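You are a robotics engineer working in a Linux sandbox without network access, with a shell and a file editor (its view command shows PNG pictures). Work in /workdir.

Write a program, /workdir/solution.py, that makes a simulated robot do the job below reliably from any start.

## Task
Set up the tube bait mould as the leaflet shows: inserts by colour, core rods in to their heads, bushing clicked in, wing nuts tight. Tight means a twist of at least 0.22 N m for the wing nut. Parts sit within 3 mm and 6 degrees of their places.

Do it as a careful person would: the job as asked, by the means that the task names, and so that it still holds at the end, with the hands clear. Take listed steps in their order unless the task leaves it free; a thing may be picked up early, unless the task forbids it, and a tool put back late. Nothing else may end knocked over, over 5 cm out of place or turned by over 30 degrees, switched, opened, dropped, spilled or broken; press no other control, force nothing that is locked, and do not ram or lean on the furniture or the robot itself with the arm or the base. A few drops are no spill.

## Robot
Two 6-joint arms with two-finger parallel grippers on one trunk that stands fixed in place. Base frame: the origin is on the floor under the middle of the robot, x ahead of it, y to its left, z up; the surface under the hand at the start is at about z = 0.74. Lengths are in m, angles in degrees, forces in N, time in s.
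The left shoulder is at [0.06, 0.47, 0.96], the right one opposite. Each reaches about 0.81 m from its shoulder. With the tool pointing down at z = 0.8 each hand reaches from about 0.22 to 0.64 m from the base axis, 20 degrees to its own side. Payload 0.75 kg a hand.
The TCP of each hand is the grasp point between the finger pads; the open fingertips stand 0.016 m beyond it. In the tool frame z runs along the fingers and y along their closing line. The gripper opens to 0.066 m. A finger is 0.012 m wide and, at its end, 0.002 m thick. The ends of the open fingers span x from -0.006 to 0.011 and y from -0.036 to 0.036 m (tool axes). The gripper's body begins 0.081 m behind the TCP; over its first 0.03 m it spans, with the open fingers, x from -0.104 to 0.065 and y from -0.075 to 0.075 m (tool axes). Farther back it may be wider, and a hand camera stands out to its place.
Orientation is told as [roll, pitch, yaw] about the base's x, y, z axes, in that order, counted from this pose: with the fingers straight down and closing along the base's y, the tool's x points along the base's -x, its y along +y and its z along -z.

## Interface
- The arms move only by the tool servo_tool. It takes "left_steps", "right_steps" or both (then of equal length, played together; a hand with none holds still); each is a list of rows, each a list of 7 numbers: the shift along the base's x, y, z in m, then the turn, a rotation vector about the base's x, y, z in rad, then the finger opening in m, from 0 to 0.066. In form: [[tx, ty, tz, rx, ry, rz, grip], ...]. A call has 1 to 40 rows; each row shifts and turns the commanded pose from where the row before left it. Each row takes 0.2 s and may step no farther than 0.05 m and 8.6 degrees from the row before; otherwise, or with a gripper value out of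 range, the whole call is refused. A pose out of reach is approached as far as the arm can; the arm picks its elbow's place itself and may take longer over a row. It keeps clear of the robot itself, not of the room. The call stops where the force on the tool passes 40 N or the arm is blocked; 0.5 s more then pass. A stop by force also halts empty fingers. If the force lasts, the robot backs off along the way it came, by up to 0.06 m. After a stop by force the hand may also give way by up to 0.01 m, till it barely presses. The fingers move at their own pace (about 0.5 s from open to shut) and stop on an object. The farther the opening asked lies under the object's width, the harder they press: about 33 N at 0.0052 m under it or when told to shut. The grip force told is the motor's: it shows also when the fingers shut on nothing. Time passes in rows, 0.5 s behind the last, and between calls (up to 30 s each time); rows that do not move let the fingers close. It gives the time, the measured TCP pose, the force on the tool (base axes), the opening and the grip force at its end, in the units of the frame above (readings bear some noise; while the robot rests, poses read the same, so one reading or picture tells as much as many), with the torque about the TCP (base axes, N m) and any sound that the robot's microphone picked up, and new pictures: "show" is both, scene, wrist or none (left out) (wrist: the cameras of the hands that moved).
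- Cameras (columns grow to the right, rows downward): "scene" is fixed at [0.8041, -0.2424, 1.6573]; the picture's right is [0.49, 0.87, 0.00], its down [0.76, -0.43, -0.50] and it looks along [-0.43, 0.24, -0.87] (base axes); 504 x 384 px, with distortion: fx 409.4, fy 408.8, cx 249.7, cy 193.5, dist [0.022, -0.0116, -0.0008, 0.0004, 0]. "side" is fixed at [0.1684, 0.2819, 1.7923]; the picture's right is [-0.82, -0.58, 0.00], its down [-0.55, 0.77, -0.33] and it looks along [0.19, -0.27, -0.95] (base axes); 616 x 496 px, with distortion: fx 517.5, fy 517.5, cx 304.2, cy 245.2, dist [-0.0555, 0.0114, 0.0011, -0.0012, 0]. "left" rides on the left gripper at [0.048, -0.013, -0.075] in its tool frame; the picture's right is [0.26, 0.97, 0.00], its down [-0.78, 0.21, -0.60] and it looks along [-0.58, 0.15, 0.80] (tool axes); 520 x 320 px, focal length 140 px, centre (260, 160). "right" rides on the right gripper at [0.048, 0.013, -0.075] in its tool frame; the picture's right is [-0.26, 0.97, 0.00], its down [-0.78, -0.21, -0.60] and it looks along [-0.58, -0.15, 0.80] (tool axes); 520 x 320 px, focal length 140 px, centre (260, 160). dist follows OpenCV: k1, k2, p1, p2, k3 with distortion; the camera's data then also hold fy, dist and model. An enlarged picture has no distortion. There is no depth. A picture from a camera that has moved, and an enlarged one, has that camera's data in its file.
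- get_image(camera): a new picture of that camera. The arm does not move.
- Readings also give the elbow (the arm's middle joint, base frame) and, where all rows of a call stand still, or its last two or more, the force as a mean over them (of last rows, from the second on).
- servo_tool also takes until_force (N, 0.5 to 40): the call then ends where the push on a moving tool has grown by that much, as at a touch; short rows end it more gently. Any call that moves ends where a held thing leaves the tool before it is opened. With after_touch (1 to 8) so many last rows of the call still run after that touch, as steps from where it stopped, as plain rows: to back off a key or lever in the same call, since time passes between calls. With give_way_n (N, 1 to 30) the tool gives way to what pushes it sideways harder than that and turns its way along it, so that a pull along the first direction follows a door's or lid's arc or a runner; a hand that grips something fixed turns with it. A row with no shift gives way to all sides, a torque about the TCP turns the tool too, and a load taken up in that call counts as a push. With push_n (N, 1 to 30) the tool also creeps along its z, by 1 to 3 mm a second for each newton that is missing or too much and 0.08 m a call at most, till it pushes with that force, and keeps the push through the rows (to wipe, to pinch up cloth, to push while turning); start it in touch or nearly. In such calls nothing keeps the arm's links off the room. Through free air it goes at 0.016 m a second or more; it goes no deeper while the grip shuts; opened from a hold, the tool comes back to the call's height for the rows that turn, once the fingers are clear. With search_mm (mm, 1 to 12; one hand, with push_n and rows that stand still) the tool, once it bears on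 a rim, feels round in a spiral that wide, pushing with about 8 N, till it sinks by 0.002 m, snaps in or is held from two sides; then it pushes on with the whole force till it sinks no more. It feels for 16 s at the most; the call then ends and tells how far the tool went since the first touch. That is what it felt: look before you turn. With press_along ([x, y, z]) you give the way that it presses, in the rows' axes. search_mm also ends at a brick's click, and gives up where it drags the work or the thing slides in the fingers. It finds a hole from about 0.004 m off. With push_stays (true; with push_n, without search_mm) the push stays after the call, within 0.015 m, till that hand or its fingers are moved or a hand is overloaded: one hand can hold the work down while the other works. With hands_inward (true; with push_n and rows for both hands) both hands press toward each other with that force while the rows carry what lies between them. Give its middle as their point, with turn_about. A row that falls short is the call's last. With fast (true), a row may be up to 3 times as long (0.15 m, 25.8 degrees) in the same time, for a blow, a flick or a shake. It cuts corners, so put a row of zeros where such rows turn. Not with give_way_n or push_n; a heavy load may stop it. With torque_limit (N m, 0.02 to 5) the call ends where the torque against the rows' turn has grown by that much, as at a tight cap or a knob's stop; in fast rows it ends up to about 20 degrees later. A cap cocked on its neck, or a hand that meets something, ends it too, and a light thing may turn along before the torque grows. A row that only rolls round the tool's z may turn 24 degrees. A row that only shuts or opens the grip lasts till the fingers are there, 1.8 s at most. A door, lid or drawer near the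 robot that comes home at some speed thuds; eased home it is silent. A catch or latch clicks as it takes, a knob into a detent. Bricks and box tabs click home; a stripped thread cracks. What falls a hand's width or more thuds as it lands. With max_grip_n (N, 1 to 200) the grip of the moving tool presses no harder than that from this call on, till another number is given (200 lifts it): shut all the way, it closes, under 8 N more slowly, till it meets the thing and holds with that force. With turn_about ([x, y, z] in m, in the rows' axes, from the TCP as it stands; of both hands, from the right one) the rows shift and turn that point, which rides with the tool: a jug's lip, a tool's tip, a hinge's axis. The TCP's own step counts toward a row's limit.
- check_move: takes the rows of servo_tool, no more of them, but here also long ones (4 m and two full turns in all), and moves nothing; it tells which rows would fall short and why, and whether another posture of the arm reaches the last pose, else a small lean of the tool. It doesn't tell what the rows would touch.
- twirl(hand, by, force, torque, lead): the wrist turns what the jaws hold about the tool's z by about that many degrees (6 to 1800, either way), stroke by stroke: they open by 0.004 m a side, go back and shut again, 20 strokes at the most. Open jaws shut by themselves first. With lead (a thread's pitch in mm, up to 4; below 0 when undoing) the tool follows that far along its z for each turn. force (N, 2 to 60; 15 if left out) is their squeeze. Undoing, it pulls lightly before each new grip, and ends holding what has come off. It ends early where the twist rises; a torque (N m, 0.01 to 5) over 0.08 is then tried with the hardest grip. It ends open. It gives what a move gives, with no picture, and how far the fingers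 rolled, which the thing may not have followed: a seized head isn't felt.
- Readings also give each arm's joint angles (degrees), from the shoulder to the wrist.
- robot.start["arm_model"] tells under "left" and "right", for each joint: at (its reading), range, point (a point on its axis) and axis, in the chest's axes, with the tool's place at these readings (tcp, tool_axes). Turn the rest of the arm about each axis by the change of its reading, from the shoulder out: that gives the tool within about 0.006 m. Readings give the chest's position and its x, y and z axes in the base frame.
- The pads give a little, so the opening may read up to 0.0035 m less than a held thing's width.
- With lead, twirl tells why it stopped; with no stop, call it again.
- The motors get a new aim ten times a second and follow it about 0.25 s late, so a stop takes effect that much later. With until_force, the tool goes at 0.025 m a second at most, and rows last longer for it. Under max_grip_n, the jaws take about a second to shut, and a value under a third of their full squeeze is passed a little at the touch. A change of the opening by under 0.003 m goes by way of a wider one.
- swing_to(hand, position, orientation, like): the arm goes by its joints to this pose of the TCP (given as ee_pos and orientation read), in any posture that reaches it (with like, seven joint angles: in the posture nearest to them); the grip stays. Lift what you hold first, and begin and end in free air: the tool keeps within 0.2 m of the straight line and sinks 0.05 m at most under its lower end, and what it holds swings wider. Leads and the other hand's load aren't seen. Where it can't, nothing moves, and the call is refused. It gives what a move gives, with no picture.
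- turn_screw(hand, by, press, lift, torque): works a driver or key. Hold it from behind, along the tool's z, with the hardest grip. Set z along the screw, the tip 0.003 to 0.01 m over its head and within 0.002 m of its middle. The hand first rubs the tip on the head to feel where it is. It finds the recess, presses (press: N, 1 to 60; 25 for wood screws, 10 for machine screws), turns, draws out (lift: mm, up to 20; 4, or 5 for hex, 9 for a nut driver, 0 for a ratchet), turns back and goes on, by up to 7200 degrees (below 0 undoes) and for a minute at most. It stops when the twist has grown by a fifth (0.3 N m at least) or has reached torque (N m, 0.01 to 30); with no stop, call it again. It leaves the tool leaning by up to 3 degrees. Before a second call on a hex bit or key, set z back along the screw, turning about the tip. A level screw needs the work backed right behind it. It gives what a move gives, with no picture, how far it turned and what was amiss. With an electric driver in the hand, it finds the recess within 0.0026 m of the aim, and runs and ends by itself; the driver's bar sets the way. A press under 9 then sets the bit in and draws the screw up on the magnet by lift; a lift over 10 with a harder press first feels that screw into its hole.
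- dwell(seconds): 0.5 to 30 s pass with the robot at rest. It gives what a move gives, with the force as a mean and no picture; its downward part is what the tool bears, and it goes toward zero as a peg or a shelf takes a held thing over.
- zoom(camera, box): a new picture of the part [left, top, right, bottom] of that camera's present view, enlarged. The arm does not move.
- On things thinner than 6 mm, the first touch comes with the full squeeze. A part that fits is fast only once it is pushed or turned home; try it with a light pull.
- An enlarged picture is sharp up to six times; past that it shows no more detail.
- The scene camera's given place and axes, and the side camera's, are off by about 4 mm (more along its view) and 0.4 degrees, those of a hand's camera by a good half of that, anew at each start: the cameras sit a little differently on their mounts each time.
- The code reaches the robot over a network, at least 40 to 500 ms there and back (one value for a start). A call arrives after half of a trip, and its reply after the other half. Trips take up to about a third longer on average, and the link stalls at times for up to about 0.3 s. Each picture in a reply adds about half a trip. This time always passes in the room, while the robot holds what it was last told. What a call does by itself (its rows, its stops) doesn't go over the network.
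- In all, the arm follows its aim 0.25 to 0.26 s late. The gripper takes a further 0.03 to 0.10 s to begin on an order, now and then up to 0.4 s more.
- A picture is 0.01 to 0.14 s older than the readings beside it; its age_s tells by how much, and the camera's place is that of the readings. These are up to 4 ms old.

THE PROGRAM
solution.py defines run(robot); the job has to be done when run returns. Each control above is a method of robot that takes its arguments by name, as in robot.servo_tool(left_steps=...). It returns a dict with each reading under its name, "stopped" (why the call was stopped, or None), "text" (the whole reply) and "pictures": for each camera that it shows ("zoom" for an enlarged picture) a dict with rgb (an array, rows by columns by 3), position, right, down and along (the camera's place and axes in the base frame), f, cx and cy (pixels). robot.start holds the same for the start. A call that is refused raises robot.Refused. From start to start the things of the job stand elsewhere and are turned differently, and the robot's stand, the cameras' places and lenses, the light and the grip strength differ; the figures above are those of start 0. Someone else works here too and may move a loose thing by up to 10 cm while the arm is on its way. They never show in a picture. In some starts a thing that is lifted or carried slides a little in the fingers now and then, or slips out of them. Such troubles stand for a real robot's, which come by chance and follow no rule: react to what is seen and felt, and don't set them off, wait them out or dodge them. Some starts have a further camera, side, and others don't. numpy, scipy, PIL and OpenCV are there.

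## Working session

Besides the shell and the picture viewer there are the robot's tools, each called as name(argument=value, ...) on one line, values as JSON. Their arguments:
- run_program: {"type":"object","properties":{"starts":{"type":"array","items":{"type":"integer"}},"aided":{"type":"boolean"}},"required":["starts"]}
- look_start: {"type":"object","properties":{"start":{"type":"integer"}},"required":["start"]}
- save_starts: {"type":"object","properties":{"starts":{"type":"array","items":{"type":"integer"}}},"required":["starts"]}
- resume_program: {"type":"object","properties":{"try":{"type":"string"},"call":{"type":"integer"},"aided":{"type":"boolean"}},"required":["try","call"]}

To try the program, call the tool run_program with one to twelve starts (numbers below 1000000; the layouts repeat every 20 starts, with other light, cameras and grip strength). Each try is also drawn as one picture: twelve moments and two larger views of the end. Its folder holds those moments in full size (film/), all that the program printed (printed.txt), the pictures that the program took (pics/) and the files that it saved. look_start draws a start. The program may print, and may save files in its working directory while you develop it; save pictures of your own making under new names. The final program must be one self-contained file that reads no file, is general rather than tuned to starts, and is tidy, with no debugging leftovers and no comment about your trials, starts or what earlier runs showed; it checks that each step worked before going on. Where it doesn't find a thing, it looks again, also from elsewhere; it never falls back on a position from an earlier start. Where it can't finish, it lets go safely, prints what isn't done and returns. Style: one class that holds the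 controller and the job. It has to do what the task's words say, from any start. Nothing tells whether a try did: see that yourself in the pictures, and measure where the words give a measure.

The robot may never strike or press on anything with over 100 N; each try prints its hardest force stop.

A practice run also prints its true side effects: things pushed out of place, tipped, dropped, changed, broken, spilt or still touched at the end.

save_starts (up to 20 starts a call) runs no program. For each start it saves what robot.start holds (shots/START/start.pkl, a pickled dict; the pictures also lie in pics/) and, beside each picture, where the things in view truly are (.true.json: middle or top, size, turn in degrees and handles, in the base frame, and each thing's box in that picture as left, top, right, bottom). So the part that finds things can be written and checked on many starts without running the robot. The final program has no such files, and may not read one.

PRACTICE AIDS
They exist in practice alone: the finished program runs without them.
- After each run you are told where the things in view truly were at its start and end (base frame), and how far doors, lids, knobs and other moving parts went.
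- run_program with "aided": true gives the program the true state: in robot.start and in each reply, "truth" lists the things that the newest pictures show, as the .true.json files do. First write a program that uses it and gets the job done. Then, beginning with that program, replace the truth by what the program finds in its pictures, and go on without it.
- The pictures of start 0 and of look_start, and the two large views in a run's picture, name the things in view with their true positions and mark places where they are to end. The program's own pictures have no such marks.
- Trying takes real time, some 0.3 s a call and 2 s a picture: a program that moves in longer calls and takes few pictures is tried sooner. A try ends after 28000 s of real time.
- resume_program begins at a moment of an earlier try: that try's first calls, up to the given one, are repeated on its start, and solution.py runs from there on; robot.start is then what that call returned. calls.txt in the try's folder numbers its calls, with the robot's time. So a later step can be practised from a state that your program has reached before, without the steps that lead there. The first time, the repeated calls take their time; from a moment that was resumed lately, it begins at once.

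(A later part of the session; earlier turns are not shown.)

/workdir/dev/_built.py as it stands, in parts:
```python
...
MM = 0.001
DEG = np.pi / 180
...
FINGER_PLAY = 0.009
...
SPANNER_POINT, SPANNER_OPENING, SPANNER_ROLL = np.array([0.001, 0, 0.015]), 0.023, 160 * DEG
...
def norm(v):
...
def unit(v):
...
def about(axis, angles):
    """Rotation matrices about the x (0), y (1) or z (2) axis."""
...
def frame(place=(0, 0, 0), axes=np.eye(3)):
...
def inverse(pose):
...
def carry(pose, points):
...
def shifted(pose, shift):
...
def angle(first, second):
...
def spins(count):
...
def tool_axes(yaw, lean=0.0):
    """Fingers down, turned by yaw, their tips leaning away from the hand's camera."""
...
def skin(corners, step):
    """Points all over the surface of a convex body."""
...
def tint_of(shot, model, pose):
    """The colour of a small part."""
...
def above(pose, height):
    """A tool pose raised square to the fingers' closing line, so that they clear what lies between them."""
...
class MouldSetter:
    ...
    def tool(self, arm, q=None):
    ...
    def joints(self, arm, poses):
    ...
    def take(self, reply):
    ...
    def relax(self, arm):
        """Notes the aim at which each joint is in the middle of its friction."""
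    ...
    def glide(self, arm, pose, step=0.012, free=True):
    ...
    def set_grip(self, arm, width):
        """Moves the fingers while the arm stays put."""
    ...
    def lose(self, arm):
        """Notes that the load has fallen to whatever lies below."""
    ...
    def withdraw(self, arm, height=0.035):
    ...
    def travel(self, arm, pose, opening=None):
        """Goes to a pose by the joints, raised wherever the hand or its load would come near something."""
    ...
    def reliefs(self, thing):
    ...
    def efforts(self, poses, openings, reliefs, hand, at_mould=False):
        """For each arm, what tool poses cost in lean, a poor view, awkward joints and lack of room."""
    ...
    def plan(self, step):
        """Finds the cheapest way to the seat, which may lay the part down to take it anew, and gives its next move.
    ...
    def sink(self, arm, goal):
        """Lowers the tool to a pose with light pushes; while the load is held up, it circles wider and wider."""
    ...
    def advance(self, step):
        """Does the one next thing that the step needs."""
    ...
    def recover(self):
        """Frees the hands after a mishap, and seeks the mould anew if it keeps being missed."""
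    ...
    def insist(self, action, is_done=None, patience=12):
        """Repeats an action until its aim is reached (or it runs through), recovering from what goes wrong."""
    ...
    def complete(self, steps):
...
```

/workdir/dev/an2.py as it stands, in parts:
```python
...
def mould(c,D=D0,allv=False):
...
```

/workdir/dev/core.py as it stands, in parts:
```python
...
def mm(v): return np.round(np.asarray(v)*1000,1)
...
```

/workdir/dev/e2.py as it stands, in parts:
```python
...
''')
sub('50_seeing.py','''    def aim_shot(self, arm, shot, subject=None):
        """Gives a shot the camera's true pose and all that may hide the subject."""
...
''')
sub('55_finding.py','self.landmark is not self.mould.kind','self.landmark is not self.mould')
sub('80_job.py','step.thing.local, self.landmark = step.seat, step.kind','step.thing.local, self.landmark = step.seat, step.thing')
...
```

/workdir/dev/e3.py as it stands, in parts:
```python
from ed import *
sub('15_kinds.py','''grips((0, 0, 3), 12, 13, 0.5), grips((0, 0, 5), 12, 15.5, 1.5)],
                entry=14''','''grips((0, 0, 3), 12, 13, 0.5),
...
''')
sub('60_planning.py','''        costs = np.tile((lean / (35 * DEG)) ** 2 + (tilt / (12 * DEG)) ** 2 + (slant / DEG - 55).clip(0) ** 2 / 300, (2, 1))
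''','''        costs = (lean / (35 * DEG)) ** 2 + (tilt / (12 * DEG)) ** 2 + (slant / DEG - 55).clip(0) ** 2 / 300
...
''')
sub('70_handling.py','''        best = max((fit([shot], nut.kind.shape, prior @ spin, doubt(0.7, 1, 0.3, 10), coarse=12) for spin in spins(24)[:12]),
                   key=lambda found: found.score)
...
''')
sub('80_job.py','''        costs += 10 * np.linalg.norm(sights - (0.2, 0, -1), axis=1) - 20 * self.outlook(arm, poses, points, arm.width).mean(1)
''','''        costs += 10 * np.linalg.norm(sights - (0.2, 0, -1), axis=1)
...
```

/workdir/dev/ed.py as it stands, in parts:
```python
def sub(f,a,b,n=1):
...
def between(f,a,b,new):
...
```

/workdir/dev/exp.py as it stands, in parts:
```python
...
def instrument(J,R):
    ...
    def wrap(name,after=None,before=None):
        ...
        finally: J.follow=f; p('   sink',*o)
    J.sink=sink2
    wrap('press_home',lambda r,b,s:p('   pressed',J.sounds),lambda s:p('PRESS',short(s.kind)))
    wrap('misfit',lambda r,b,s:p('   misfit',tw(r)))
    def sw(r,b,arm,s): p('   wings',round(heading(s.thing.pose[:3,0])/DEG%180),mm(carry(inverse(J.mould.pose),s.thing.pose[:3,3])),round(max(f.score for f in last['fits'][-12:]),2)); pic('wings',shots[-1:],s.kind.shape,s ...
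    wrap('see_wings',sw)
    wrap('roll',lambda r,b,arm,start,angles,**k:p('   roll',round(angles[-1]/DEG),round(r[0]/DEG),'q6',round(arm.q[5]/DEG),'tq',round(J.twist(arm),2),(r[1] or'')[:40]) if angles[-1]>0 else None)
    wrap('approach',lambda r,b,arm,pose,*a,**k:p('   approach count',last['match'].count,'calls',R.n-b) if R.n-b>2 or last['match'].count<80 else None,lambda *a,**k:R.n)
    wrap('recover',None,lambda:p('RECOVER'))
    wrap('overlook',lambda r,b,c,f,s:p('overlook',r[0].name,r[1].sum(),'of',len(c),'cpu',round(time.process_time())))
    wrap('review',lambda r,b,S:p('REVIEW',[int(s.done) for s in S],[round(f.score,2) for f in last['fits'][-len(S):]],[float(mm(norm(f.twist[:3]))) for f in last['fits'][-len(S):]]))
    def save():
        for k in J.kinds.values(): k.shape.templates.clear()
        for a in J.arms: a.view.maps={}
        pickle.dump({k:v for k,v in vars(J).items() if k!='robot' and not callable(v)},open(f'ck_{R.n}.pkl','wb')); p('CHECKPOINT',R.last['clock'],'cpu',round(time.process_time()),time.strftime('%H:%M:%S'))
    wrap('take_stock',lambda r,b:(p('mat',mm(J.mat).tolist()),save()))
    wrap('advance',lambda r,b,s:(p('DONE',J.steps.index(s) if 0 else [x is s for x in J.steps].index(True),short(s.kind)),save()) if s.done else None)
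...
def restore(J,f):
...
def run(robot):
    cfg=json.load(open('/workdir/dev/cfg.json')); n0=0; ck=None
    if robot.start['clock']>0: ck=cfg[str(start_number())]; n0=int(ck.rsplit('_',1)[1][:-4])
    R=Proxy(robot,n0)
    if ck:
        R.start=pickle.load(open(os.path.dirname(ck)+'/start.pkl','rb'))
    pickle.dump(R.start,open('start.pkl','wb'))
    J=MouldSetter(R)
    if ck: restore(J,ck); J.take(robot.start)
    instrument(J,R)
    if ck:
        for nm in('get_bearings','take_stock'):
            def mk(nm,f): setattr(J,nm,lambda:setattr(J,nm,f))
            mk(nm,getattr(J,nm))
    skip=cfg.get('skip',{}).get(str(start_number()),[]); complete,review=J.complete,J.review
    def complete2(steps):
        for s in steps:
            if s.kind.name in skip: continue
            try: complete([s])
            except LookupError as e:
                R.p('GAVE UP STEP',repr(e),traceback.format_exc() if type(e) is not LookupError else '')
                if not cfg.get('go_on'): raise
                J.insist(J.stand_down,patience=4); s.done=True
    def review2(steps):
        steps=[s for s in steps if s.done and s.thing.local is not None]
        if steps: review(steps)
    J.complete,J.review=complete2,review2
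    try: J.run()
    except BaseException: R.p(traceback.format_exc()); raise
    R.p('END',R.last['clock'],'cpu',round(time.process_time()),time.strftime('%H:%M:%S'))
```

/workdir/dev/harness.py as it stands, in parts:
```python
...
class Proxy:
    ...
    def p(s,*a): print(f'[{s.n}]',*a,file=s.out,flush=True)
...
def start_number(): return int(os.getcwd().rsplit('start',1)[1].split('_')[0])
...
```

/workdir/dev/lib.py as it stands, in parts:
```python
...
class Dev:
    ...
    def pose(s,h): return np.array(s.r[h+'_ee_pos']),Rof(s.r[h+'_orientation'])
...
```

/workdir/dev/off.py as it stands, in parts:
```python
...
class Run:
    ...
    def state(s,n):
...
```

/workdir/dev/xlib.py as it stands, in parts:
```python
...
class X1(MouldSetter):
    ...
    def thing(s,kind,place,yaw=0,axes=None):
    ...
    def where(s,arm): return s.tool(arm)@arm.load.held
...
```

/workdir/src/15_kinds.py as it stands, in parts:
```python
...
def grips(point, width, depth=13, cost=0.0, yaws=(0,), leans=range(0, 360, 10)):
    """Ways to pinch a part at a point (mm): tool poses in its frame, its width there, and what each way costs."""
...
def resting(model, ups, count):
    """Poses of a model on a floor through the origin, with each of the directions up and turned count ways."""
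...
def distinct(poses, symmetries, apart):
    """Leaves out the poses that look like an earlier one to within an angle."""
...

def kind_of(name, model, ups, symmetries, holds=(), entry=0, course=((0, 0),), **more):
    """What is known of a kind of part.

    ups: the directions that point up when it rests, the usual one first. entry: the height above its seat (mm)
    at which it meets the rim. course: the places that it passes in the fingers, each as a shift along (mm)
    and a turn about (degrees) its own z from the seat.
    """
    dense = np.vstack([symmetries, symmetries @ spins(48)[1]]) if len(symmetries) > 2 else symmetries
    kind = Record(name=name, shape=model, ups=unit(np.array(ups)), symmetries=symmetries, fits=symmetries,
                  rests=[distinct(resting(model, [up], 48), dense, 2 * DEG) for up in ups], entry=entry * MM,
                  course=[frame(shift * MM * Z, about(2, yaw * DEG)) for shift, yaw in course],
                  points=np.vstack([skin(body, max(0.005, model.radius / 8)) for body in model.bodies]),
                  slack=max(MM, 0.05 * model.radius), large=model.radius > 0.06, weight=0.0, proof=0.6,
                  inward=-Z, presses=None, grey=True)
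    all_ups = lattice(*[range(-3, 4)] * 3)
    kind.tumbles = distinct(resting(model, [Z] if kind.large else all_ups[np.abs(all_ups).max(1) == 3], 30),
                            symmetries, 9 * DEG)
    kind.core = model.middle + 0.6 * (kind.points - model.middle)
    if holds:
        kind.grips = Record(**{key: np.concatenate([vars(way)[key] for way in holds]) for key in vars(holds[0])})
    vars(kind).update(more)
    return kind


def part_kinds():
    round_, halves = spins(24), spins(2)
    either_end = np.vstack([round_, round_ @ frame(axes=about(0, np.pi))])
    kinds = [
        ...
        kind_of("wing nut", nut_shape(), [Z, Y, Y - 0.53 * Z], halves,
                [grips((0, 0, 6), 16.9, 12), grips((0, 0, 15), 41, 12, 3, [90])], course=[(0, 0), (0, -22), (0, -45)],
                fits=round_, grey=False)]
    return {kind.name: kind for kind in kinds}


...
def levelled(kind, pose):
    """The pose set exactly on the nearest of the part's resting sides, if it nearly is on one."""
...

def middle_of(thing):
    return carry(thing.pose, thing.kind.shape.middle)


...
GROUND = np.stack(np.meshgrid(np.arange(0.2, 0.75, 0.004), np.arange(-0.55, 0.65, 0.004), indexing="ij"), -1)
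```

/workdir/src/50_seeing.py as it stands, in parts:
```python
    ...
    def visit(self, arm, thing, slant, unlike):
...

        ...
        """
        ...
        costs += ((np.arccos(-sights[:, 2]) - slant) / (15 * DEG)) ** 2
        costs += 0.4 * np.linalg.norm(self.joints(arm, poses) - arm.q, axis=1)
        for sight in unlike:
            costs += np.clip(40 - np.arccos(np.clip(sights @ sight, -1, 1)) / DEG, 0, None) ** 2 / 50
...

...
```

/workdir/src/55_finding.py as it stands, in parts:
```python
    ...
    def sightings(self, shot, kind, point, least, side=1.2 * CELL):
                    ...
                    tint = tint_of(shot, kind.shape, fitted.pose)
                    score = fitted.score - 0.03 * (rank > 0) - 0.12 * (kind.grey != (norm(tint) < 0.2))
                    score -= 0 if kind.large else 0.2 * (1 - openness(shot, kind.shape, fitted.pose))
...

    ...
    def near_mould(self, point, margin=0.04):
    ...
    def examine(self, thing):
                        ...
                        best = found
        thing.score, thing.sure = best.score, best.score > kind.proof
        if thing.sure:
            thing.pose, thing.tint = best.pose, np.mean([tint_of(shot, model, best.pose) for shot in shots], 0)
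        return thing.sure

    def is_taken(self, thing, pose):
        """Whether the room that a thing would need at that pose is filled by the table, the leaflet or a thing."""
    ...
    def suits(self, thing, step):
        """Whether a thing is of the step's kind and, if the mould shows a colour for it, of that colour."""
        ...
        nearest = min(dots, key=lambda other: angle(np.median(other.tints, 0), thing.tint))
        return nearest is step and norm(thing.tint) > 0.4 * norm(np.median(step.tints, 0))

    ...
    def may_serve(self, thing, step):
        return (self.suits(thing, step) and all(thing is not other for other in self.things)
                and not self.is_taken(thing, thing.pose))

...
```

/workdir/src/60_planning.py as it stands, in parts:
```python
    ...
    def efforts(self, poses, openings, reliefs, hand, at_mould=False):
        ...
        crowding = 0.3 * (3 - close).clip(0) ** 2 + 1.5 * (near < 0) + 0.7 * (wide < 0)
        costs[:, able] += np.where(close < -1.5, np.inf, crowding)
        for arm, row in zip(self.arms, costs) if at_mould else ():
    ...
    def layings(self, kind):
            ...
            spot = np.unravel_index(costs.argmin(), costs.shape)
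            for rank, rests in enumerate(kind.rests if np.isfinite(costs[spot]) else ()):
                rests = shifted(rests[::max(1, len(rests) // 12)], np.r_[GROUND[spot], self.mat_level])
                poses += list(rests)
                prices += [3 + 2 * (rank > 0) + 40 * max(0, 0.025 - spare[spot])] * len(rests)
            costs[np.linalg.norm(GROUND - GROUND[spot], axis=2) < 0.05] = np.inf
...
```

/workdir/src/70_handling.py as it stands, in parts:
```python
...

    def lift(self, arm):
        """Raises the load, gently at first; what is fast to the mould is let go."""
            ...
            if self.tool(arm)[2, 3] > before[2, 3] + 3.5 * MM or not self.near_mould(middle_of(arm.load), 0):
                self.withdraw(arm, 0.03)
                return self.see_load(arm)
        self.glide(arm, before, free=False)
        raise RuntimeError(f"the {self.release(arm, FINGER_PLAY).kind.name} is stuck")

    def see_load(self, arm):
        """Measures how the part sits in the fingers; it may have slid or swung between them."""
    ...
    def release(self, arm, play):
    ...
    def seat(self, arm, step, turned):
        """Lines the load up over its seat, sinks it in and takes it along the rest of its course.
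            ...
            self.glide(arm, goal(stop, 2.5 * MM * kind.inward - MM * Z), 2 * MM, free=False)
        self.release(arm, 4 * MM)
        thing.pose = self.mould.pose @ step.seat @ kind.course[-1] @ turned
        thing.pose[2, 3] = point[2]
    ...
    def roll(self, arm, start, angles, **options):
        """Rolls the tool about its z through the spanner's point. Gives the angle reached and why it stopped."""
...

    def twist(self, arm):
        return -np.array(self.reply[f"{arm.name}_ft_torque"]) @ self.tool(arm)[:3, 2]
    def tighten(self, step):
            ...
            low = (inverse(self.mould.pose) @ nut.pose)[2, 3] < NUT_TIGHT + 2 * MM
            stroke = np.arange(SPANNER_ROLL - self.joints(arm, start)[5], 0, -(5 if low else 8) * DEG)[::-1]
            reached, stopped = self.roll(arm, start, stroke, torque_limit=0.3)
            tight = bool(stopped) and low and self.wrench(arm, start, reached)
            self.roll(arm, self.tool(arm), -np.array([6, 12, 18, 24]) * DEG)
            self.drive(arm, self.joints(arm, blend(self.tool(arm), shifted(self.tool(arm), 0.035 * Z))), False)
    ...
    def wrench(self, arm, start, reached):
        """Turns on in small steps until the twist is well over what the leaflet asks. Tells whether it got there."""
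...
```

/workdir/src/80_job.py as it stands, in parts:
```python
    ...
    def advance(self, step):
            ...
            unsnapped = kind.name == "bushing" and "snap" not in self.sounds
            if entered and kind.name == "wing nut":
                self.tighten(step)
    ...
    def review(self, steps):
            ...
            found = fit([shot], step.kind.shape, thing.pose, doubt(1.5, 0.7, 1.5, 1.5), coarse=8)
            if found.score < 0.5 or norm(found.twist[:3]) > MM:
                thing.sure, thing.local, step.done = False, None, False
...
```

```bash
cd /workdir; cp -r src src_v4; cat dev/ed.py; cat > dev/e4.py <<'E'
from ed import *
# kinds
sub('15_kinds.py','''def kind_of(name, model, ups, symmetries, holds=(), entry=0, course=((0, 0),), **more):
    """What is known of a kind of part.

    ups: the directions that point up when it rests, the usual one first. entry: the height above its seat (mm)
    at which it meets the rim. course: the places that it passes in the fingers, each as a shift along (mm)
    and a turn about (degrees) its own z from the seat.
    """
    dense = np.vstack([symmetries, symmetries @ spins(48)[1]]) if len(symmetries) > 2 else symmetries
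    kind = Record(name=name, shape=model, ups=unit(np.array(ups)), symmetries=symmetries, fits=symmetries,
                  rests=[distinct(resting(model, [up], 48), dense, 2 * DEG) for up in ups], entry=entry * MM,
                  course=[frame(shift * MM * Z, about(2, yaw * DEG)) for shift, yaw in course],
                  points=np.vstack([skin(body, max(0.005, model.radius / 8)) for body in model.bodies]),
                  slack=max(MM, 0.05 * model.radius), large=model.radius > 0.06, weight=0.0, proof=0.6,
                  inward=-Z, presses=None, grey=True)
''','''def kind_of(name, model, ups, symmetries, holds=(), entry=0, course=((0, 0),), lay_ups=None, **more):
    """What is known of a kind of part.

    ups: the directions that point up when it rests, the usual one first. lay_ups: those with which it may be let go,
    if they differ. entry: the height above its seat (mm) at which it meets the rim. course: the places that it passes
    in the fingers, each as a shift along (mm) and a turn about (degrees) its own z from the seat.
    """
    dense = np.vstack([symmetries, symmetries @ spins(48)[1]]) if len(symmetries) > 2 else symmetries
    rests, layings = ([distinct(resting(model, [up], 48), dense, 2 * DEG) for up in directions]
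                      for directions in (ups, lay_ups or ups))
    kind = Record(name=name, shape=model, ups=unit(np.array(ups)), symmetries=symmetries, fits=symmetries,
                  rests=rests, layings=[poses[::max(1, len(poses) // 12)] for poses in layings], entry=entry * MM,
                  course=[frame(shift * MM * Z, about(2, yaw * DEG)) for shift, yaw in course],
                  points=np.vstack([skin(body, max(0.005, model.radius / 8)) for body in model.bodies]),
                  slack=max(MM, 0.05 * model.radius), large=model.radius > 0.06, weight=0.0,
                  inward=-Z, presses=None, grey=True, threaded=False)
''')
sub('15_kinds.py','''                [grips((0, 0, 6), 16.9, 12), grips((0, 0, 15), 41, 12, 3, [90])], course=[(0, 0), (0, -22), (0, -45)],
                fits=round_, grey=False)]''','''                [grips((0, 0, 6), 16.9, 12), grips((0, 0, 15), 41, 12, 3, [90]), grips((0, 0, 15), 40, 9, 6, [70, 110])],
                course=[(0, 0), (0, -22), (0, -45)], lay_ups=[Z, Z + 0.53 * Y, Y - 0.53 * Z],
                fits=round_, grey=False, threaded=True)]''')
sub('15_kinds.py','''def middle_of(thing):''','''def off_colour(kind, tint):
    """What it counts against a fit that the part there is coloured but should be grey, or the other way round."""
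    return 0.12 * (norm(tint) > 0.3 if kind.grey else norm(tint) < 0.2)


def middle_of(thing):''')
# finding
sub('55_finding.py','''0.03 * (rank > 0) - 0.12 * (kind.grey != (norm(tint) < 0.2))''','''0.03 * (rank > 0) - off_colour(kind, tint)''')
sub('55_finding.py','''        thing.score, thing.sure = best.score, best.score > kind.proof
        if thing.sure:
            thing.pose, thing.tint = best.pose, np.mean([tint_of(shot, model, best.pose) for shot in shots], 0)
        return thing.sure
''','''        tint = np.mean([tint_of(shot, model, best.pose) for shot in shots], 0)
        expected = self.knows(thing) and norm(carry(best.pose, model.middle) - middle_of(thing)) < 4 * MM
        thing.score, thing.sure = best.score, best.score > (0.5 if expected else 0.6 + off_colour(kind, tint))
        if thing.sure:
            thing.pose, thing.tint = best.pose, tint
        return thing.sure

    def knows(self, thing):
        return any(thing is other for other in self.things)
''')
sub('55_finding.py','''        return (self.suits(thing, step) and all(thing is not other for other in self.things)
                and not self.is_taken(thing, thing.pose))''','''        return self.suits(thing, step) and not self.knows(thing) and not self.is_taken(thing, thing.pose)''')
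sub('55_finding.py','''norm(thing.tint) > 0.4 * norm(np.median(step.tints, 0))''','''norm(thing.tint) > (0.8 if thing.sure else 0.4) * norm(np.median(step.tints, 0))''')
sub('50_seeing.py','''        costs += 0.4 * np.linalg.norm(self.joints(arm, poses) - arm.q, axis=1)
        for sight''','''        costs += 0.4 * np.linalg.norm(self.joints(arm, poses) - arm.q, axis=1) + 0.5 * self.random.random(len(costs))
        for sight''')
# planning
sub('60_planning.py','''np.where(close < -1.5, np.inf, crowding)''','''np.where(close < -1.5 - min(self.mishaps, 3), np.inf, crowding)''')
sub('60_planning.py','''            for rank, rests in enumerate(kind.rests if np.isfinite(costs[spot]) else ()):
                rests = shifted(rests[::max(1, len(rests) // 12)], np.r_[GROUND[spot], self.mat_level])
                poses += list(rests)
''','''            for rank, rests in enumerate(kind.layings if np.isfinite(costs[spot]) else ()):
                poses += list(shifted(rests, np.r_[GROUND[spot], self.mat_level]))
''')
# handling
between('70_handling.py','    def lift(self, arm):','    def see_load(','''    def comes_up(self, arm, pull):
        """Pulls the load up by a few mm and tells whether it follows; if not, the pull is taken back."""
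        before = self.tool(arm)
        self.glide(arm, above(before, pull), 4 * MM, free=False)
        if self.tool(arm)[2, 3] > before[2, 3] + 3 * MM:
            return True
        self.glide(arm, before, free=False)
        return False

    def lift(self, arm):
        """Raises the load; what is fast to the mould is let go."""
        if self.near_mould(middle_of(arm.load), 0) and not (self.comes_up(arm, 0.008) or self.comes_up(arm, 0.012)):
            raise RuntimeError(f"the {self.release(arm, FINGER_PLAY).kind.name} is stuck")
        self.withdraw(arm)
        self.see_load(arm)

''')
sub('70_handling.py','''        self.see_load(arm)
        if angle(thing.pose[:3, 2], place[:3, 2]) > 15 * DEG:''','''        if thing.tries < 4:
            self.see_load(arm)
        if angle(thing.pose[:3, 2], place[:3, 2]) > 15 * DEG:''')
sub('70_handling.py','''        self.release(arm, 4 * MM)
        thing.pose = self.mould''','''        if kind.threaded and self.comes_up(arm, 6 * MM):
            raise RuntimeError(f"the {kind.name} has not caught the thread")
        self.release(arm, 4 * MM)
        thing.pose = self.mould''')
sub('70_handling.py','''            stroke = np.arange(SPANNER_ROLL - self.joints(arm, start)[5], 0, -(5 if low else 8) * DEG)[::-1]
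            reached, stopped = self.roll(arm, start, stroke, torque_limit=0.3)
            tight = bool(stopped) and low and self.wrench(arm, start, reached)
''','''            reached, resisted = self.stroke(arm, start, (3 if low else 8) * DEG)
            tight = resisted and low and self.wrench(arm, start, reached)
''')
sub('70_handling.py','''    def twist(self, arm):''','''    def stroke(self, arm, start, pace):
        """Rolls the spanner on as far as the wrist goes, or till the nut resists. Gives the angle and whether it did."""
        angles = np.arange(SPANNER_ROLL - self.joints(arm, start)[5], 0, -pace)[::-1]
        for part in np.array_split(angles, len(angles) // 40 + 1):
            reached, stopped = self.roll(arm, start, part, torque_limit=0.25)
            if stopped or self.twist(arm) > 0.17:
                return reached, True
        return reached, False

    def twist(self, arm):''')
sub('80_job.py','''if entered and kind.name == "wing nut":''','''if entered and kind.threaded:''')
sub('80_job.py','''found.score < 0.5 or norm(found.twist[:3]) > MM''','''found.score < 0.45 or norm(found.twist[:3]) > 1.2 * MM''')
E
cd dev; python e4.py; python -c "import core"; python lint.py | grep -v "unused local"
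```

```text
def sub(f,a,b,n=1):
    f='/workdir/src/'+f; s=open(f).read(); assert s.count(a)>=1,(f,a); open(f,'w').write(s.replace(a,b) if n==0 else s.replace(a,b,n))
def between(f,a,b,new):
    f='/workdir/src/'+f; s=open(f).read(); i=s.index(a); j=s.index(b,i) if b else len(s); open(f,'w').write(s[:i]+new+s[j:])
unused globals {'run'}
missing attrs set() unused {'__init__', 'run'}
long lines [417, 1685] 1886
```

```bash
cd /workdir/dev; cat > e5.py <<'E'
from ed import *
sub('15_kinds.py','''                [grips((0, 0, 6), 16.9, 12), grips((0, 0, 15), 41, 12, 3, [90]), grips((0, 0, 15), 40, 9, 6, [70, 110])],
                course=[(0, 0), (0, -22), (0, -45)], lay_ups=[Z, Z + 0.53 * Y, Y - 0.53 * Z],
                fits=round_, grey=False, threaded=True)]''','''                [grips((0, 0, 6), 16.9, 12), grips((0, 0, 15), 41, 12, 3, [90]),
                 grips((0, 0, 15), 40, 9, 6, [70, 110])], course=[(0, 0), (0, -22), (0, -45)],
                lay_ups=[Z, Z + 0.53 * Y, Y - 0.53 * Z], fits=round_, grey=False, threaded=True)]''')
sub('70_handling.py','''"""Rolls the spanner on as far as the wrist goes, or till the nut resists. Gives the angle and whether it did."""''','''"""Rolls the spanner as far as the wrist goes, or till the nut resists. Gives the angle and if it did."""''')
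sub('70_handling.py','''        if self.near_mould(middle_of(arm.load), 0) and not (self.comes_up(arm, 0.008) or self.comes_up(arm, 0.012)):
''','''        if not self.comes_up(arm, 0.008) and self.near_mould(middle_of(arm.load), 0) and not self.comes_up(arm, 0.012):
''')
sub('70_handling.py','''        self.withdraw(arm)
        self.see_load(arm)
''','''        self.withdraw(arm, 0.03)
        self.see_load(arm)
''')
sub('../dev/exp.py','''    wrap('recover',''','''    wrap('comes_up',lambda r,b,arm,pull:p('   pull',mm(pull),r,'w',mm(arm.width)) if not r or pull<.007 else None)
    wrap('recover',''')
E
python e5.py; python -c "import core"; python lint.py | grep -v "unused local"
cat > t47.py <<'E'
from off import *
R=Run('034_start154'); J=R.state(1103)
s=J.steps[17]; t=s.thing; K=t.kind
def desc(T): return f'cam {np.arcsin(-T[2,0])/DEG:.0f} tilt {np.arcsin(T[2,1])/DEG:.0f}'
for name,up in (('tips',Y-.53*Z),('rolled',Y+.35*X),('rolled2',Y-.35*X)):
  for at in ((.3855,.0988),(.45,.33),(.38,-.2)):
    for k in (0,1,2,3,5):
        t.pose=shifted(resting(K.shape,[up],8)[k],np.r_[at,J.mat_level]); o=f'{name} {at} {k}: '; t0=time.time()
        try:
          for i in range(4):
            m=J.plan(s); t.pose=levelled(K,t.pose); o+=m.arm.name[0].upper()+f'{m.width/MM:.0f} '+desc(t.pose@m.hold)
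            t.held=inverse(m.hold); t.width=m.width; t.tries=0; m.arm.load=t
            m=J.plan(s); m.arm.load=None
            if m.place is None: o+=' SEAT'; break
            t.pose=m.place; o+=f' -> {np.arccos(t.pose[2,2])/DEG:.0f} '+desc(t.pose@inverse(t.held))+' | '
            if t.pose[2,2]>.8: break
        except RuntimeError as e:
            o+='!!!'+str(e)
            for a in J.arms: a.load=None
        print(o,round(time.time()-t0),flush=True)
E
timeout 560 python t47.py
```

```text
unused globals {'run'}
missing attrs set() unused {'__init__', 'run'}
long lines [] 1886
tips (0.3855, 0.0988) 0: !!!no way to take the wing nut 2
tips (0.3855, 0.0988) 1: !!!no way to take the wing nut 2
tips (0.3855, 0.0988) 2: !!!no way to take the wing nut 2
tips (0.3855, 0.0988) 3: !!!no way to take the wing nut 2
tips (0.3855, 0.0988) 5: !!!no way to take the wing nut 2
tips (0.45, 0.33) 0: !!!no way to take the wing nut 2
tips (0.45, 0.33) 1: !!!no way to take the wing nut 2
tips (0.45, 0.33) 2: !!!no way to take the wing nut 2
tips (0.45, 0.33) 3: !!!no way to take the wing nut 2
tips (0.45, 0.33) 5: !!!no way to take the wing nut 2
tips (0.38, -0.2) 0: !!!no way to take the wing nut 2
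tips (0.38, -0.2) 1: !!!no way to take the wing nut 2
tips (0.38, -0.2) 2: !!!no way to take the wing nut 2
tips (0.38, -0.2) 3: !!!no way to take the wing nut 2
tips (0.38, -0.2) 5: !!!no way to take the wing nut 2
rolled (0.3855, 0.0988) 0: L40 cam -30 tilt -1 SEAT 4
rolled (0.3855, 0.0988) 1: L40 cam -10 tilt -1 -> 28 cam 53 tilt -9 |  3
rolled (0.3855, 0.0988) 2: L40 cam -10 tilt -1 -> 28 cam 53 tilt -9 |  3
rolled (0.3855, 0.0988) 3: L40 cam -40 tilt -1 SEAT 2
rolled (0.3855, 0.0988) 5: L40 cam -10 tilt -1 -> 28 cam 53 tilt -9 |  3
rolled (0.45, 0.33) 0: L40 cam -40 tilt -1 SEAT 3
rolled (0.45, 0.33) 1: L40 cam -40 tilt -1 SEAT 3
rolled (0.45, 0.33) 2: L40 cam -40 tilt -1 SEAT 3
rolled (0.45, 0.33) 3: L40 cam -40 tilt -1 SEAT 3
rolled (0.45, 0.33) 5: L40 cam -40 tilt -1 SEAT 3
rolled (0.38, -0.2) 0: R40 cam -10 tilt -1 -> 28 cam 53 tilt -9 |  3
rolled (0.38, -0.2) 1: R40 cam -10 tilt -1 -> 28 cam 53 tilt -9 |  4
rolled (0.38, -0.2) 2: R40 cam -10 tilt -1 -> 28 cam 53 tilt -9 |  4
rolled (0.38, -0.2) 3: R40 cam -10 tilt -1 -> 28 cam 53 tilt -9 |  3
rolled (0.38, -0.2) 5: R40 cam -10 tilt -1 -> 28 cam 53 tilt -9 |  3
rolled2 (0.3855, 0.0988) 0: L40 cam -10 tilt 1 -> 28 cam 53 tilt 9 |  3
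rolled2 (0.3855, 0.0988) 1: L40 cam -10 tilt 1 -> 28 cam 53 tilt 9 |  4
rolled2 (0.3855, 0.0988) 2: L40 cam -40 tilt 1 SEAT 4
rolled2 (0.3855, 0.0988) 3: L40 cam -40 tilt 1 SEAT 4
rolled2 (0.3855, 0.0988) 5: L40 cam -40 tilt 1 SEAT 4
rolled2 (0.45, 0.33) 0: L40 cam -40 tilt 1 SEAT 4
rolled2 (0.45, 0.33) 1: L40 cam -40 tilt 1 SEAT 4
rolled2 (0.45, 0.33) 2: L40 cam -40 tilt 1 SEAT 4
rolled2 (0.45, 0.33) 3: L40 cam -40 tilt 1 SEAT 3
rolled2 (0.45, 0.33) 5: L40 cam 20 tilt -1 -> 28 cam -43 tilt -9 |  4
rolled2 (0.38, -0.2) 0: R40 cam -10 tilt 1 -> 28 cam 53 tilt 9 |  4
rolled2 (0.38, -0.2) 1: R40 cam -10 tilt 1 -> 28 cam 53 tilt 9 |  4
rolled2 (0.38, -0.2) 2: R40 cam -10 tilt 1 -> 28 cam 53 tilt 9 |  4
rolled2 (0.38, -0.2) 3: R40 cam -10 tilt 1 -> 28 cam 53 tilt 9 |  3
rolled2 (0.38, -0.2) 5: R40 cam -10 tilt 1 -> 28 cam 53 tilt 9 |  4
```

```bash
cd /workdir/dev; cat > t48.py <<'E'
from off import *
R=Run('034_start154'); J=R.state(1103)
s=J.steps[17]; t=s.thing; K=t.kind
t.pose=shifted(resting(K.shape,[Y-.53*Z],8)[1],np.r_[.3855,.0988,J.mat_level]); rel=J.reliefs(t)
places,prices=J.layings(K); tilt=np.round(np.arccos(places[:,2,2])/DEG); print(np.unique(tilt,return_counts=True))
np.set_printoptions(linewidth=200)
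for pt,depth in ((15,12),(14,14),(13,14),(15,15)):
    G=grips((0,0,pt),41,depth,3,[90]); H=G.poses; W=G.widths
    pk=np.min([J.efforts((shifted(p,np.r_[.3855,.0988,J.mat_level])@K.symmetries)[:,None]@H,W+FINGER_PLAY,rel,J.hand).min((0,1)) for p in resting(K.shape,[Y-.53*Z],4)[[1]]],0)
    lay=np.array([J.efforts((p@K.symmetries)[:,None]@H,W+FINGER_PLAY,rel,J.rough_hand).min((0,1)) for p in places])
    f=lambda v:' '.join(f'{k*10}:{c:.0f}' for k,c in enumerate(v) if np.isfinite(c))
    print(pt,depth,'pick',f(pk)); print('  lay0',f(lay[tilt==0].min(0))); print('  lay28',f(lay[tilt==28].min(0)))
E
python t48.py
```

```text
(array([  0.,  28., 118.]), array([84, 84, 84]))
15 12 pick 100:7 110:5 120:3 130:7 220:8 230:5 240:2 250:6
  lay0 0:0 10:0 20:0 30:1 40:2 50:4 60:7 310:7 320:1 330:1 340:0 350:0
  lay28 0:1 10:0 20:0 30:0 40:0 50:0 60:1 70:2 80:5 290:1 300:1 310:0 320:0 330:0 340:0 350:0
14 14 pick 100:1 110:0 120:0 130:1 140:3 150:7 160:10 200:7 210:3 220:1 230:0 240:0 250:0 260:2 270:6
  lay0 0:0 10:0 20:0 30:1 40:2 50:4 60:7 310:7 320:1 330:1 340:0 350:0
  lay28 0:1 10:0 20:0 30:0 40:0 50:0 60:1 70:2 80:5 290:1 300:1 310:0 320:0 330:0 340:0 350:0
13 14 pick 100:0 110:0 120:0 130:1 140:2 150:6 160:9 170:13 200:7 210:2 220:1 230:0 240:0 250:0 260:1 270:3
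  lay0 0:0 10:0 20:0 30:1 40:2 50:4 60:7 310:9 320:1 330:1 340:0 350:0
  lay28 0:1 10:0 20:0 30:0 40:0 50:0 60:1 70:2 80:5 290:1 300:1 310:0 320:0 330:0 340:0 350:0
15 15 pick 100:0 110:0 120:0 130:1 140:2 150:6 160:9 200:7 210:3 220:1 230:0 240:0 250:0 260:1 270:3
  lay0 0:0 10:0 20:0 30:1 40:2 50:4 60:7 310:3 320:1 330:1 340:0 350:0
  lay28 0:1 10:0 20:0 30:0 40:0 50:0 60:1 70:2 80:5 280:10 290:1 300:1 310:0 320:0 330:0 340:0 350:0
```

```bash
cd /workdir/dev; cat >> t48.py <<'E'
    print('  tips',f(lay[tilt==118].min(0)))
E
sed -i 's/((15,12),(14,14),(13,14),(15,15))/((15,12),(14,14),(13,14),(15,15),(14,15))/' t48.py; python t48.py | grep -v "lay0\|lay28"
```

```text
(array([  0.,  28., 118.]), array([84, 84, 84]))
15 12 pick 100:7 110:5 120:3 130:7 220:8 230:5 240:2 250:6
  tips 100:7 110:5 120:3 130:7 220:8 230:5 240:2 250:6
14 14 pick 100:1 110:0 120:0 130:1 140:3 150:7 160:10 200:7 210:3 220:1 230:0 240:0 250:0 260:2 270:6
  tips 80:7 90:2 100:1 110:0 120:0 130:1 140:3 150:7 160:10 200:7 210:3 220:1 230:0 240:0 250:0 260:2 270:6 280:9
13 14 pick 100:0 110:0 120:0 130:1 140:2 150:6 160:9 170:13 200:7 210:2 220:1 230:0 240:0 250:0 260:1 270:3
  tips 80:3 90:2 100:0 110:0 120:0 130:1 140:2 150:6 160:9 170:13 200:7 210:2 220:1 230:0 240:0 250:0 260:1 270:3 280:8 290:11
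15 15 pick 100:0 110:0 120:0 130:1 140:2 150:6 160:9 200:7 210:3 220:1 230:0 240:0 250:0 260:1 270:3
  tips 80:4 90:2 100:0 110:0 120:0 130:1 140:2 150:6 160:9 200:7 210:3 220:1 230:0 240:0 250:0 260:1 270:3 280:8 290:12
14 15 pick 100:0 110:0 120:0 130:0 140:1 150:3 160:8 170:12 200:4 210:2 220:1 230:0 240:0 250:0 260:1 270:3
  tips 80:3 90:1 100:0 110:0 120:0 130:0 140:1 150:3 160:8 170:12 200:4 210:2 220:1 230:0 240:0 250:0 260:1 270:2 280:7 290:11 300:15
```

```bash
cd /workdir/dev; python - <<'E'
from ed import *
sub('15_kinds.py','grips((0, 0, 15), 41, 12, 3, [90])','grips((0, 0, 14), 41, 14.5, 3, [90])')
sub('15_kinds.py','Z + 0.53 * Y','Z + 0.65 * Y')
E
sed -i "s/,('rolled',Y+.35\*X),('rolled2',Y-.35\*X))/,)/; s/for k in (0,1,2,3,5)/for k in (0,1,2,3,4,5,6,7)/" t47.py; timeout 560 python t47.py
```

```text
tips (0.3855, 0.0988) 0: R41 cam -38 tilt -0 -> 33 cam 47 tilt -0 |  4
tips (0.3855, 0.0988) 1: L41 cam 2 tilt -0 -> 118 cam 2 tilt -0 | L41 cam -38 tilt 0 -> 33 cam 47 tilt -0 |  7
tips (0.3855, 0.0988) 2: L41 cam -2 tilt 0 -> 118 cam -2 tilt 0 | L41 cam -38 tilt 0 -> 33 cam 47 tilt -0 |  7
tips (0.3855, 0.0988) 3: L41 cam -28 tilt -0 -> 33 cam 57 tilt -0 |  4
tips (0.3855, 0.0988) 4: L41 cam -38 tilt 0 -> 33 cam 47 tilt -0 |  4
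tips (0.3855, 0.0988) 5: L41 cam -2 tilt -0 -> 118 cam -2 tilt 0 | L41 cam -38 tilt 0 -> 33 cam 47 tilt -0 |  8
tips (0.3855, 0.0988) 6: L41 cam -38 tilt 0 -> 33 cam 47 tilt -0 |  4
tips (0.3855, 0.0988) 7: L41 cam -38 tilt 0 -> 33 cam 47 tilt -0 |  4
tips (0.45, 0.33) 0: L41 cam -38 tilt -0 -> 33 cam 47 tilt -0 |  4
tips (0.45, 0.33) 1: L41 cam -28 tilt -0 -> 33 cam 57 tilt -0 |  4
tips (0.45, 0.33) 2: L41 cam -28 tilt -0 -> 33 cam 57 tilt -0 |  4
tips (0.45, 0.33) 3: L41 cam -38 tilt -0 -> 33 cam 47 tilt -0 |  4
tips (0.45, 0.33) 4: L41 cam -38 tilt 0 -> 33 cam 47 tilt -0 |  4
tips (0.45, 0.33) 5: L41 cam -38 tilt 0 -> 33 cam 47 tilt -0 |  3
tips (0.45, 0.33) 6: L41 cam -38 tilt 0 -> 33 cam 47 tilt -0 |  4
tips (0.45, 0.33) 7: L41 cam -38 tilt 0 -> 33 cam 47 tilt -0 |  4
tips (0.38, -0.2) 0: R41 cam -38 tilt -0 -> 33 cam 47 tilt -0 |  4
tips (0.38, -0.2) 1: R41 cam -38 tilt -0 -> 33 cam 47 tilt -0 |  3
tips (0.38, -0.2) 2: R41 cam -38 tilt -0 -> 33 cam 47 tilt -0 |  3
tips (0.38, -0.2) 3: R41 cam -28 tilt -0 -> 33 cam 57 tilt -0 |  3
tips (0.38, -0.2) 4: R41 cam -28 tilt 0 -> 33 cam 57 tilt -0 |  4
tips (0.38, -0.2) 5: R41 cam -38 tilt 0 -> 33 cam 47 tilt -0 |  4
tips (0.38, -0.2) 6: R41 cam -28 tilt 0 -> 33 cam 57 tilt -0 |  4
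tips (0.38, -0.2) 7: R41 cam -2 tilt -0 -> 118 cam -2 tilt 0 | R41 cam -38 tilt 0 -> 33 cam 47 tilt -0 |  7
```

```bash
cd /workdir/dev; python - <<'E'
s=open('exp.py').read()
s=s.replace("    if ck: restore(J,ck); J.take(robot.start)\n","""    if ck:
        restore(J,ck); J.take(robot.start)
        for a in J.arms:
            if np.abs(a.aim-a.q).max()>4*DEG: a.astray,a.parked=True,False; a.grip=min(FULL_OPEN,a.width); J.relax(a)
        if 'lost' in cfg: t=J.steps[cfg['lost'][0]].thing; t.pose=frame(cfg['lost'][1]); t.sure=False
""")
open('exp.py','w').write(s)
E
echo '{"154":"/workdir/runs/034_start154/ck_1103.pkl","lost":[17,[0.53,0.06,0.79]]}' > cfg.json; sed -n '1130,1135p' ../runs/034_start154/calls.txt
```

```text
1130 1887.9 s zoom
1131 1892.3 s servo_tool
1132 1892.4 s zoom
1133 1892.6 s zoom
1134 1901.5 s servo_tool
1135 1901.5 s zoom
```

resume_program(try="034_start154", call=1133)

```text
start 154: the program ran to its end; ended at 2458 s after 381 calls; force stops 0; side effects: none; picture: runs/035_start154/film.png
truly, at the start (base frame, m): guide pin middle [0.401, -0.089, 0.766], turned -102.0 degrees; guide pin middle [0.363, -0.068, 0.766], turned 38.0 degrees; red skirt insert middle [0.412, -0.304, 0.759], turned -91.0 degrees; core rod middle [0.575, -0.19, 0.765], turned -90.0 degrees; gold skirt insert middle [0.437, -0.379, 0.759], turned -155.0 degrees; core rod middle [0.575, -0.228, 0.765], turned -90.0 degrees; green skirt insert middle [0.378, -0.169, 0.759], turned 0.0 degrees; core rod middle [0.575, -0.266, 0.765], turned -90.0 degrees; blue skirt insert middle [0.495, -0.346, 0.759], turned 2.0 degrees; core rod middle [0.575, -0.304, 0.765], turned -90.0 degrees; purple skirt insert middle [0.381, -0.224, 0.759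], turned 47.0 degrees; core rod middle [0.575, -0.342, 0.765], turned -90.0 degrees; tube mould lid middle [0.585, 0.29, 0.784], turned -90.0 degrees; clamp washer middle [0.46, 0.225, 0.761], turned -90.0 degrees; clamp washer middle [0.46, 0.275, 0.761], turned -90.0 degrees; sprue bushing middle [0.352, -0.114, 0.762], turned 66.0 degrees
truly, at the end (base frame, m): guide pin middle [0.507, -0.081, 0.783], turned 101.0 degrees; guide pin middle [0.576, 0.096, 0.778], turned 83.0 degrees; red skirt insert middle [0.516, 0.062, 0.775], turned 94.0 degrees; core rod middle [0.518, 0.062, 0.777], turned -86.0 degrees; gold skirt insert middle [0.517, 0.036, 0.78], turned 2.0 degrees; core rod middle [0.473, 0.02, 0.772], turned -80.0 degrees; green skirt insert middle [0.52, 0.006, 0.775], turned 94.0 degrees; core rod middle [0.521, 0.006, 0.777], turned -86.0 degrees; blue skirt insert middle [0.522, -0.022, 0.775], turned 94.0 degrees; core rod middle [0.524, -0.022, 0.777], turned -86.0 degrees; purple skirt insert middle [0.524, -0.05, 0.775], turned -86.0 degrees; core rod middle [0.526, -0.05, 0.777], turned -87.0 degrees; tube mould lid middle [0.549, 0.009, 0.804], turned -86.0 degrees; clamp washer middle [0.554, -0.077, 0.798], turned -179.0 degrees; clamp washer middle [0.542, 0.092, 0.798], turned 25.0 degrees; sprue bushing middle [0.58, 0.011, 0.798], turned 160.0 degrees
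Trying again: the mould is not seen where it was.
Trying again: the mould is not seen where it was.
Trying again: no way to take the guide pin.
Trying again: no way to take the guide pin.
Giving up: no guide pin was found.
Not done: guide pin, guide pin, insert, insert, insert, insert, insert, core rod, core rod, core rod, core rod, core rod, wing nut.
```

```bash
cd /workdir/runs/035_start154; grep -v "stopped: None | stops so far" log.txt | cut -c1-170 | head -40
```

```text
[1109]    mould left None 0.42 221 [536.6   2.7 777. ] -0.09
[1109] PRINT Trying again: the mould is not seen where it was.
[1109] RECOVER
[1111]    mould left None 0.41 224 [536.6   2.7 777. ] -0.09
[1111] PRINT Trying again: the mould is not seen where it was.
[1111] RECOVER
[1113]    mould left 1.8 0.51 304 [536.8   3.1 777. ] -0.06
[1115]    approach count 304 calls 4
[1127] REVIEW [0, 0, 0, 0, 0, 0, 0, 0, 0, 0, 0, 0] [0.18, 0.33, 0.0, 0.0, 0.0, 0.0, 0.0, 0.65, 0.42, 0.64, 0.77, 0.76] [1.9, 0.7, 0.0, 0.0, 0.0, 0.0, 0.0, 1.8, 6.0, 3.0, 
[1130]    mould right 1.7 0.47 159 [536.9   2.8 777. ] 0.05
[1133]    mould right None 0.37 223 [536.9   2.8 777. ] 0.05
[1134] examine pin True 0.79>0.19>0.72 n6 [490.9 -82.6 782. ] moved [-10.5  -0.9   4.1] z [-1.   -0.09 -0.  ] tint [-0.01  0.02]
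[1134]    misfit [-11.1  -0.3   4.1]mm [-4.23 89.86  0.  ]deg
[1134] PRINT Trying again: no way to take the guide pin.
[1134] RECOVER
[1136]    mould right None 0.43 283 [536.9   2.8 777. ] 0.05
[1139]    mould right None 0.37 221 [536.9   2.8 777. ] 0.05
[1140] examine pin True 0.72>0.73>0.73 n2 [490.8 -84.4 783.8] moved [-0.  -1.8  1.8] z [-1.   -0.09  0.  ] tint [-0.    0.01]
[1140]    misfit [-11.1  -2.1   5.8]mm [  3.92 -89.93   0.  ]deg
[1140] PRINT Trying again: no way to take the guide pin.
[1140] RECOVER
[1142]    mould right 0.8 0.45 177 [537.    2.7 777. ] 0.08
[1145]    mould right None 0.42 170 [537.    2.7 777. ] 0.08
[1146] examine pin False 0.73>0.48>0.48 n14 [490.8 -84.4 783.8] moved [0. 0. 0.] z [-1.   -0.09  0.  ] tint [-0.    0.01]
[1147] overlook right 8 of 15 cpu 17
[1156] overlook right 2 of 7 cpu 18
[1159] overlook right 2 of 5 cpu 19
[1162] overlook right 3 of 3 cpu 19
[1167]    mould right 1.4 0.56 180 [536.7   2.5 777.1] 0.13
[1170]    mould right 0.5 0.51 164 [536.6   2.4 777.1] 0.13
[1171] examine pin False 0.68>0.16>0.35 n14 [498.8  55.2 741.6] moved [0. 0. 0.] z [ 0.01 -1.    0.  ] tint [-0.05  0.01]
[1173]    mould right 0.7 0.51 198 [536.7   2.3 777.1] 0.15
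[1176]    mould right None 0.43 247 [536.7   2.3 777.1] 0.15
[1177] examine pin False 0.62>0.39>0.39 n12 [469.8  22.3 797.2] moved [0. 0. 0.] z [ 0.01 -1.   -0.  ] tint [-0.06  0.01]
[1179]    mould right None 0.44 219 [536.7   2.3 777.1] 0.15
[1182]    mould right 0.7 0.47 221 [536.7   2.2 777.1] 0.18
[1183] examine pin False 0.55>0.26>0.46 n11 [474.6 -95.  803.8] moved [0. 0. 0.] z [-0.   -0.02  1.  ] tint [-0.03  0.  ]
[1184] overlook right 6 of 78 cpu 28
[1191] overlook right 5 of 72 cpu 30
[1197] overlook right 8 of 67 cpu 31
```

View /workdir/runs/035_start154/film.png

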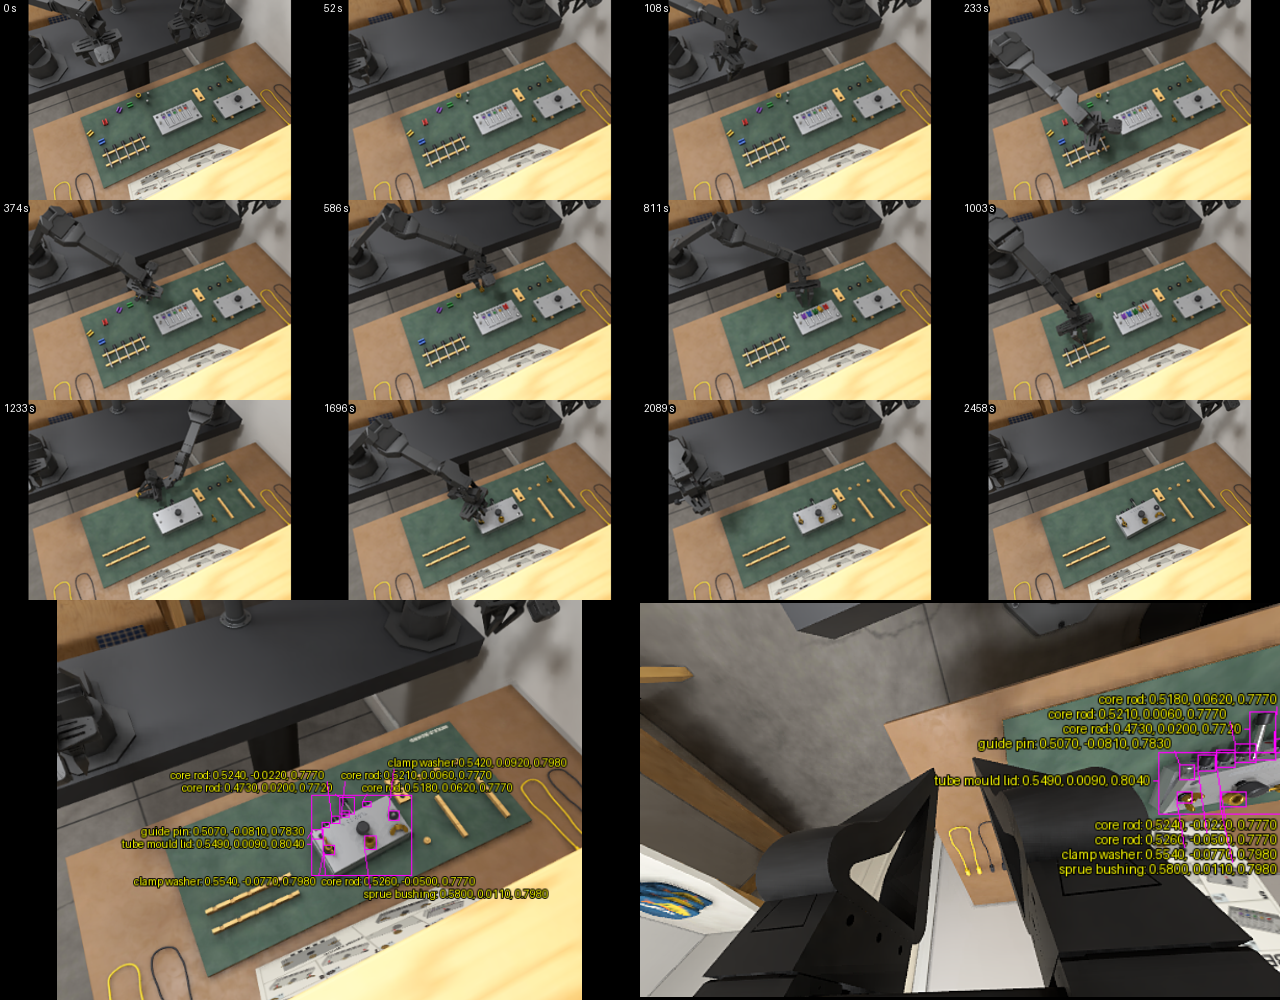

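```bash
cd /workdir/dev; python - <<'E'
s=open('exp.py').read()
s=s.replace("    try: J.run()\n","""    if cfg.get('nut_test'): J.set_up=lambda:nut_test(J,R,cfg['nut_test'])
    try: J.run()
""")
s+='''
def nut_test(J,R,N):
    J.insist(J.get_bearings,patience=4); J.insist(J.take_stock,patience=4); rng=np.random.default_rng(start_number())
    step=J.steps[17]; seat=J.seat; K=step.kind
    def drop(arm,*a):
        places,prices=J.layings(K); P=places[rng.integers(len(places))][:3,3]
        T=frame(np.r_[P[:2],J.mat_level+.05],tool_axes(rng.uniform(-1,1)+(-.7 if arm.name=='left' else .7),rng.uniform(35,55)*DEG))
        R.p('DROP',mm(T[:3,3])); J.travel(arm,T); t=J.lose(arm); J.set_grip(arm,.06); J.withdraw(arm); dropped.append(1)
    J.seat=drop
    for i in range(N):
        dropped=[]
        try: J.insist(lambda:J.advance(step),lambda:dropped)
        except LookupError as e: R.p('GAVE UP',e); break
    J.seat=seat; J.tighten=lambda s:None; sink=J.sink; n=[0]
    def sink2(arm,goal):
        n[0]+=1
        if n[0]==1: R.p('OFFSET'); J.glide(arm,shifted(goal,np.array([0.004,0,0.004]))); J.glide(arm,shifted(goal,np.array([0.004,0,0.0]))); pose=J.mould.pose; J.mould.pose=shifted(pose,.004*X); fix.append(pose)
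        else: sink(arm,goal)
    fix=[]; J.sink=sink2; recover=J.recover
    def rec():
        if fix: J.mould.pose=fix.pop()
        recover()
    J.recover=rec
    J.complete(J.steps[16:])
'''
open('exp.py','w').write(s)
E
echo '{"nut_test":5}' > cfg.json
```

```text
(no output)
```

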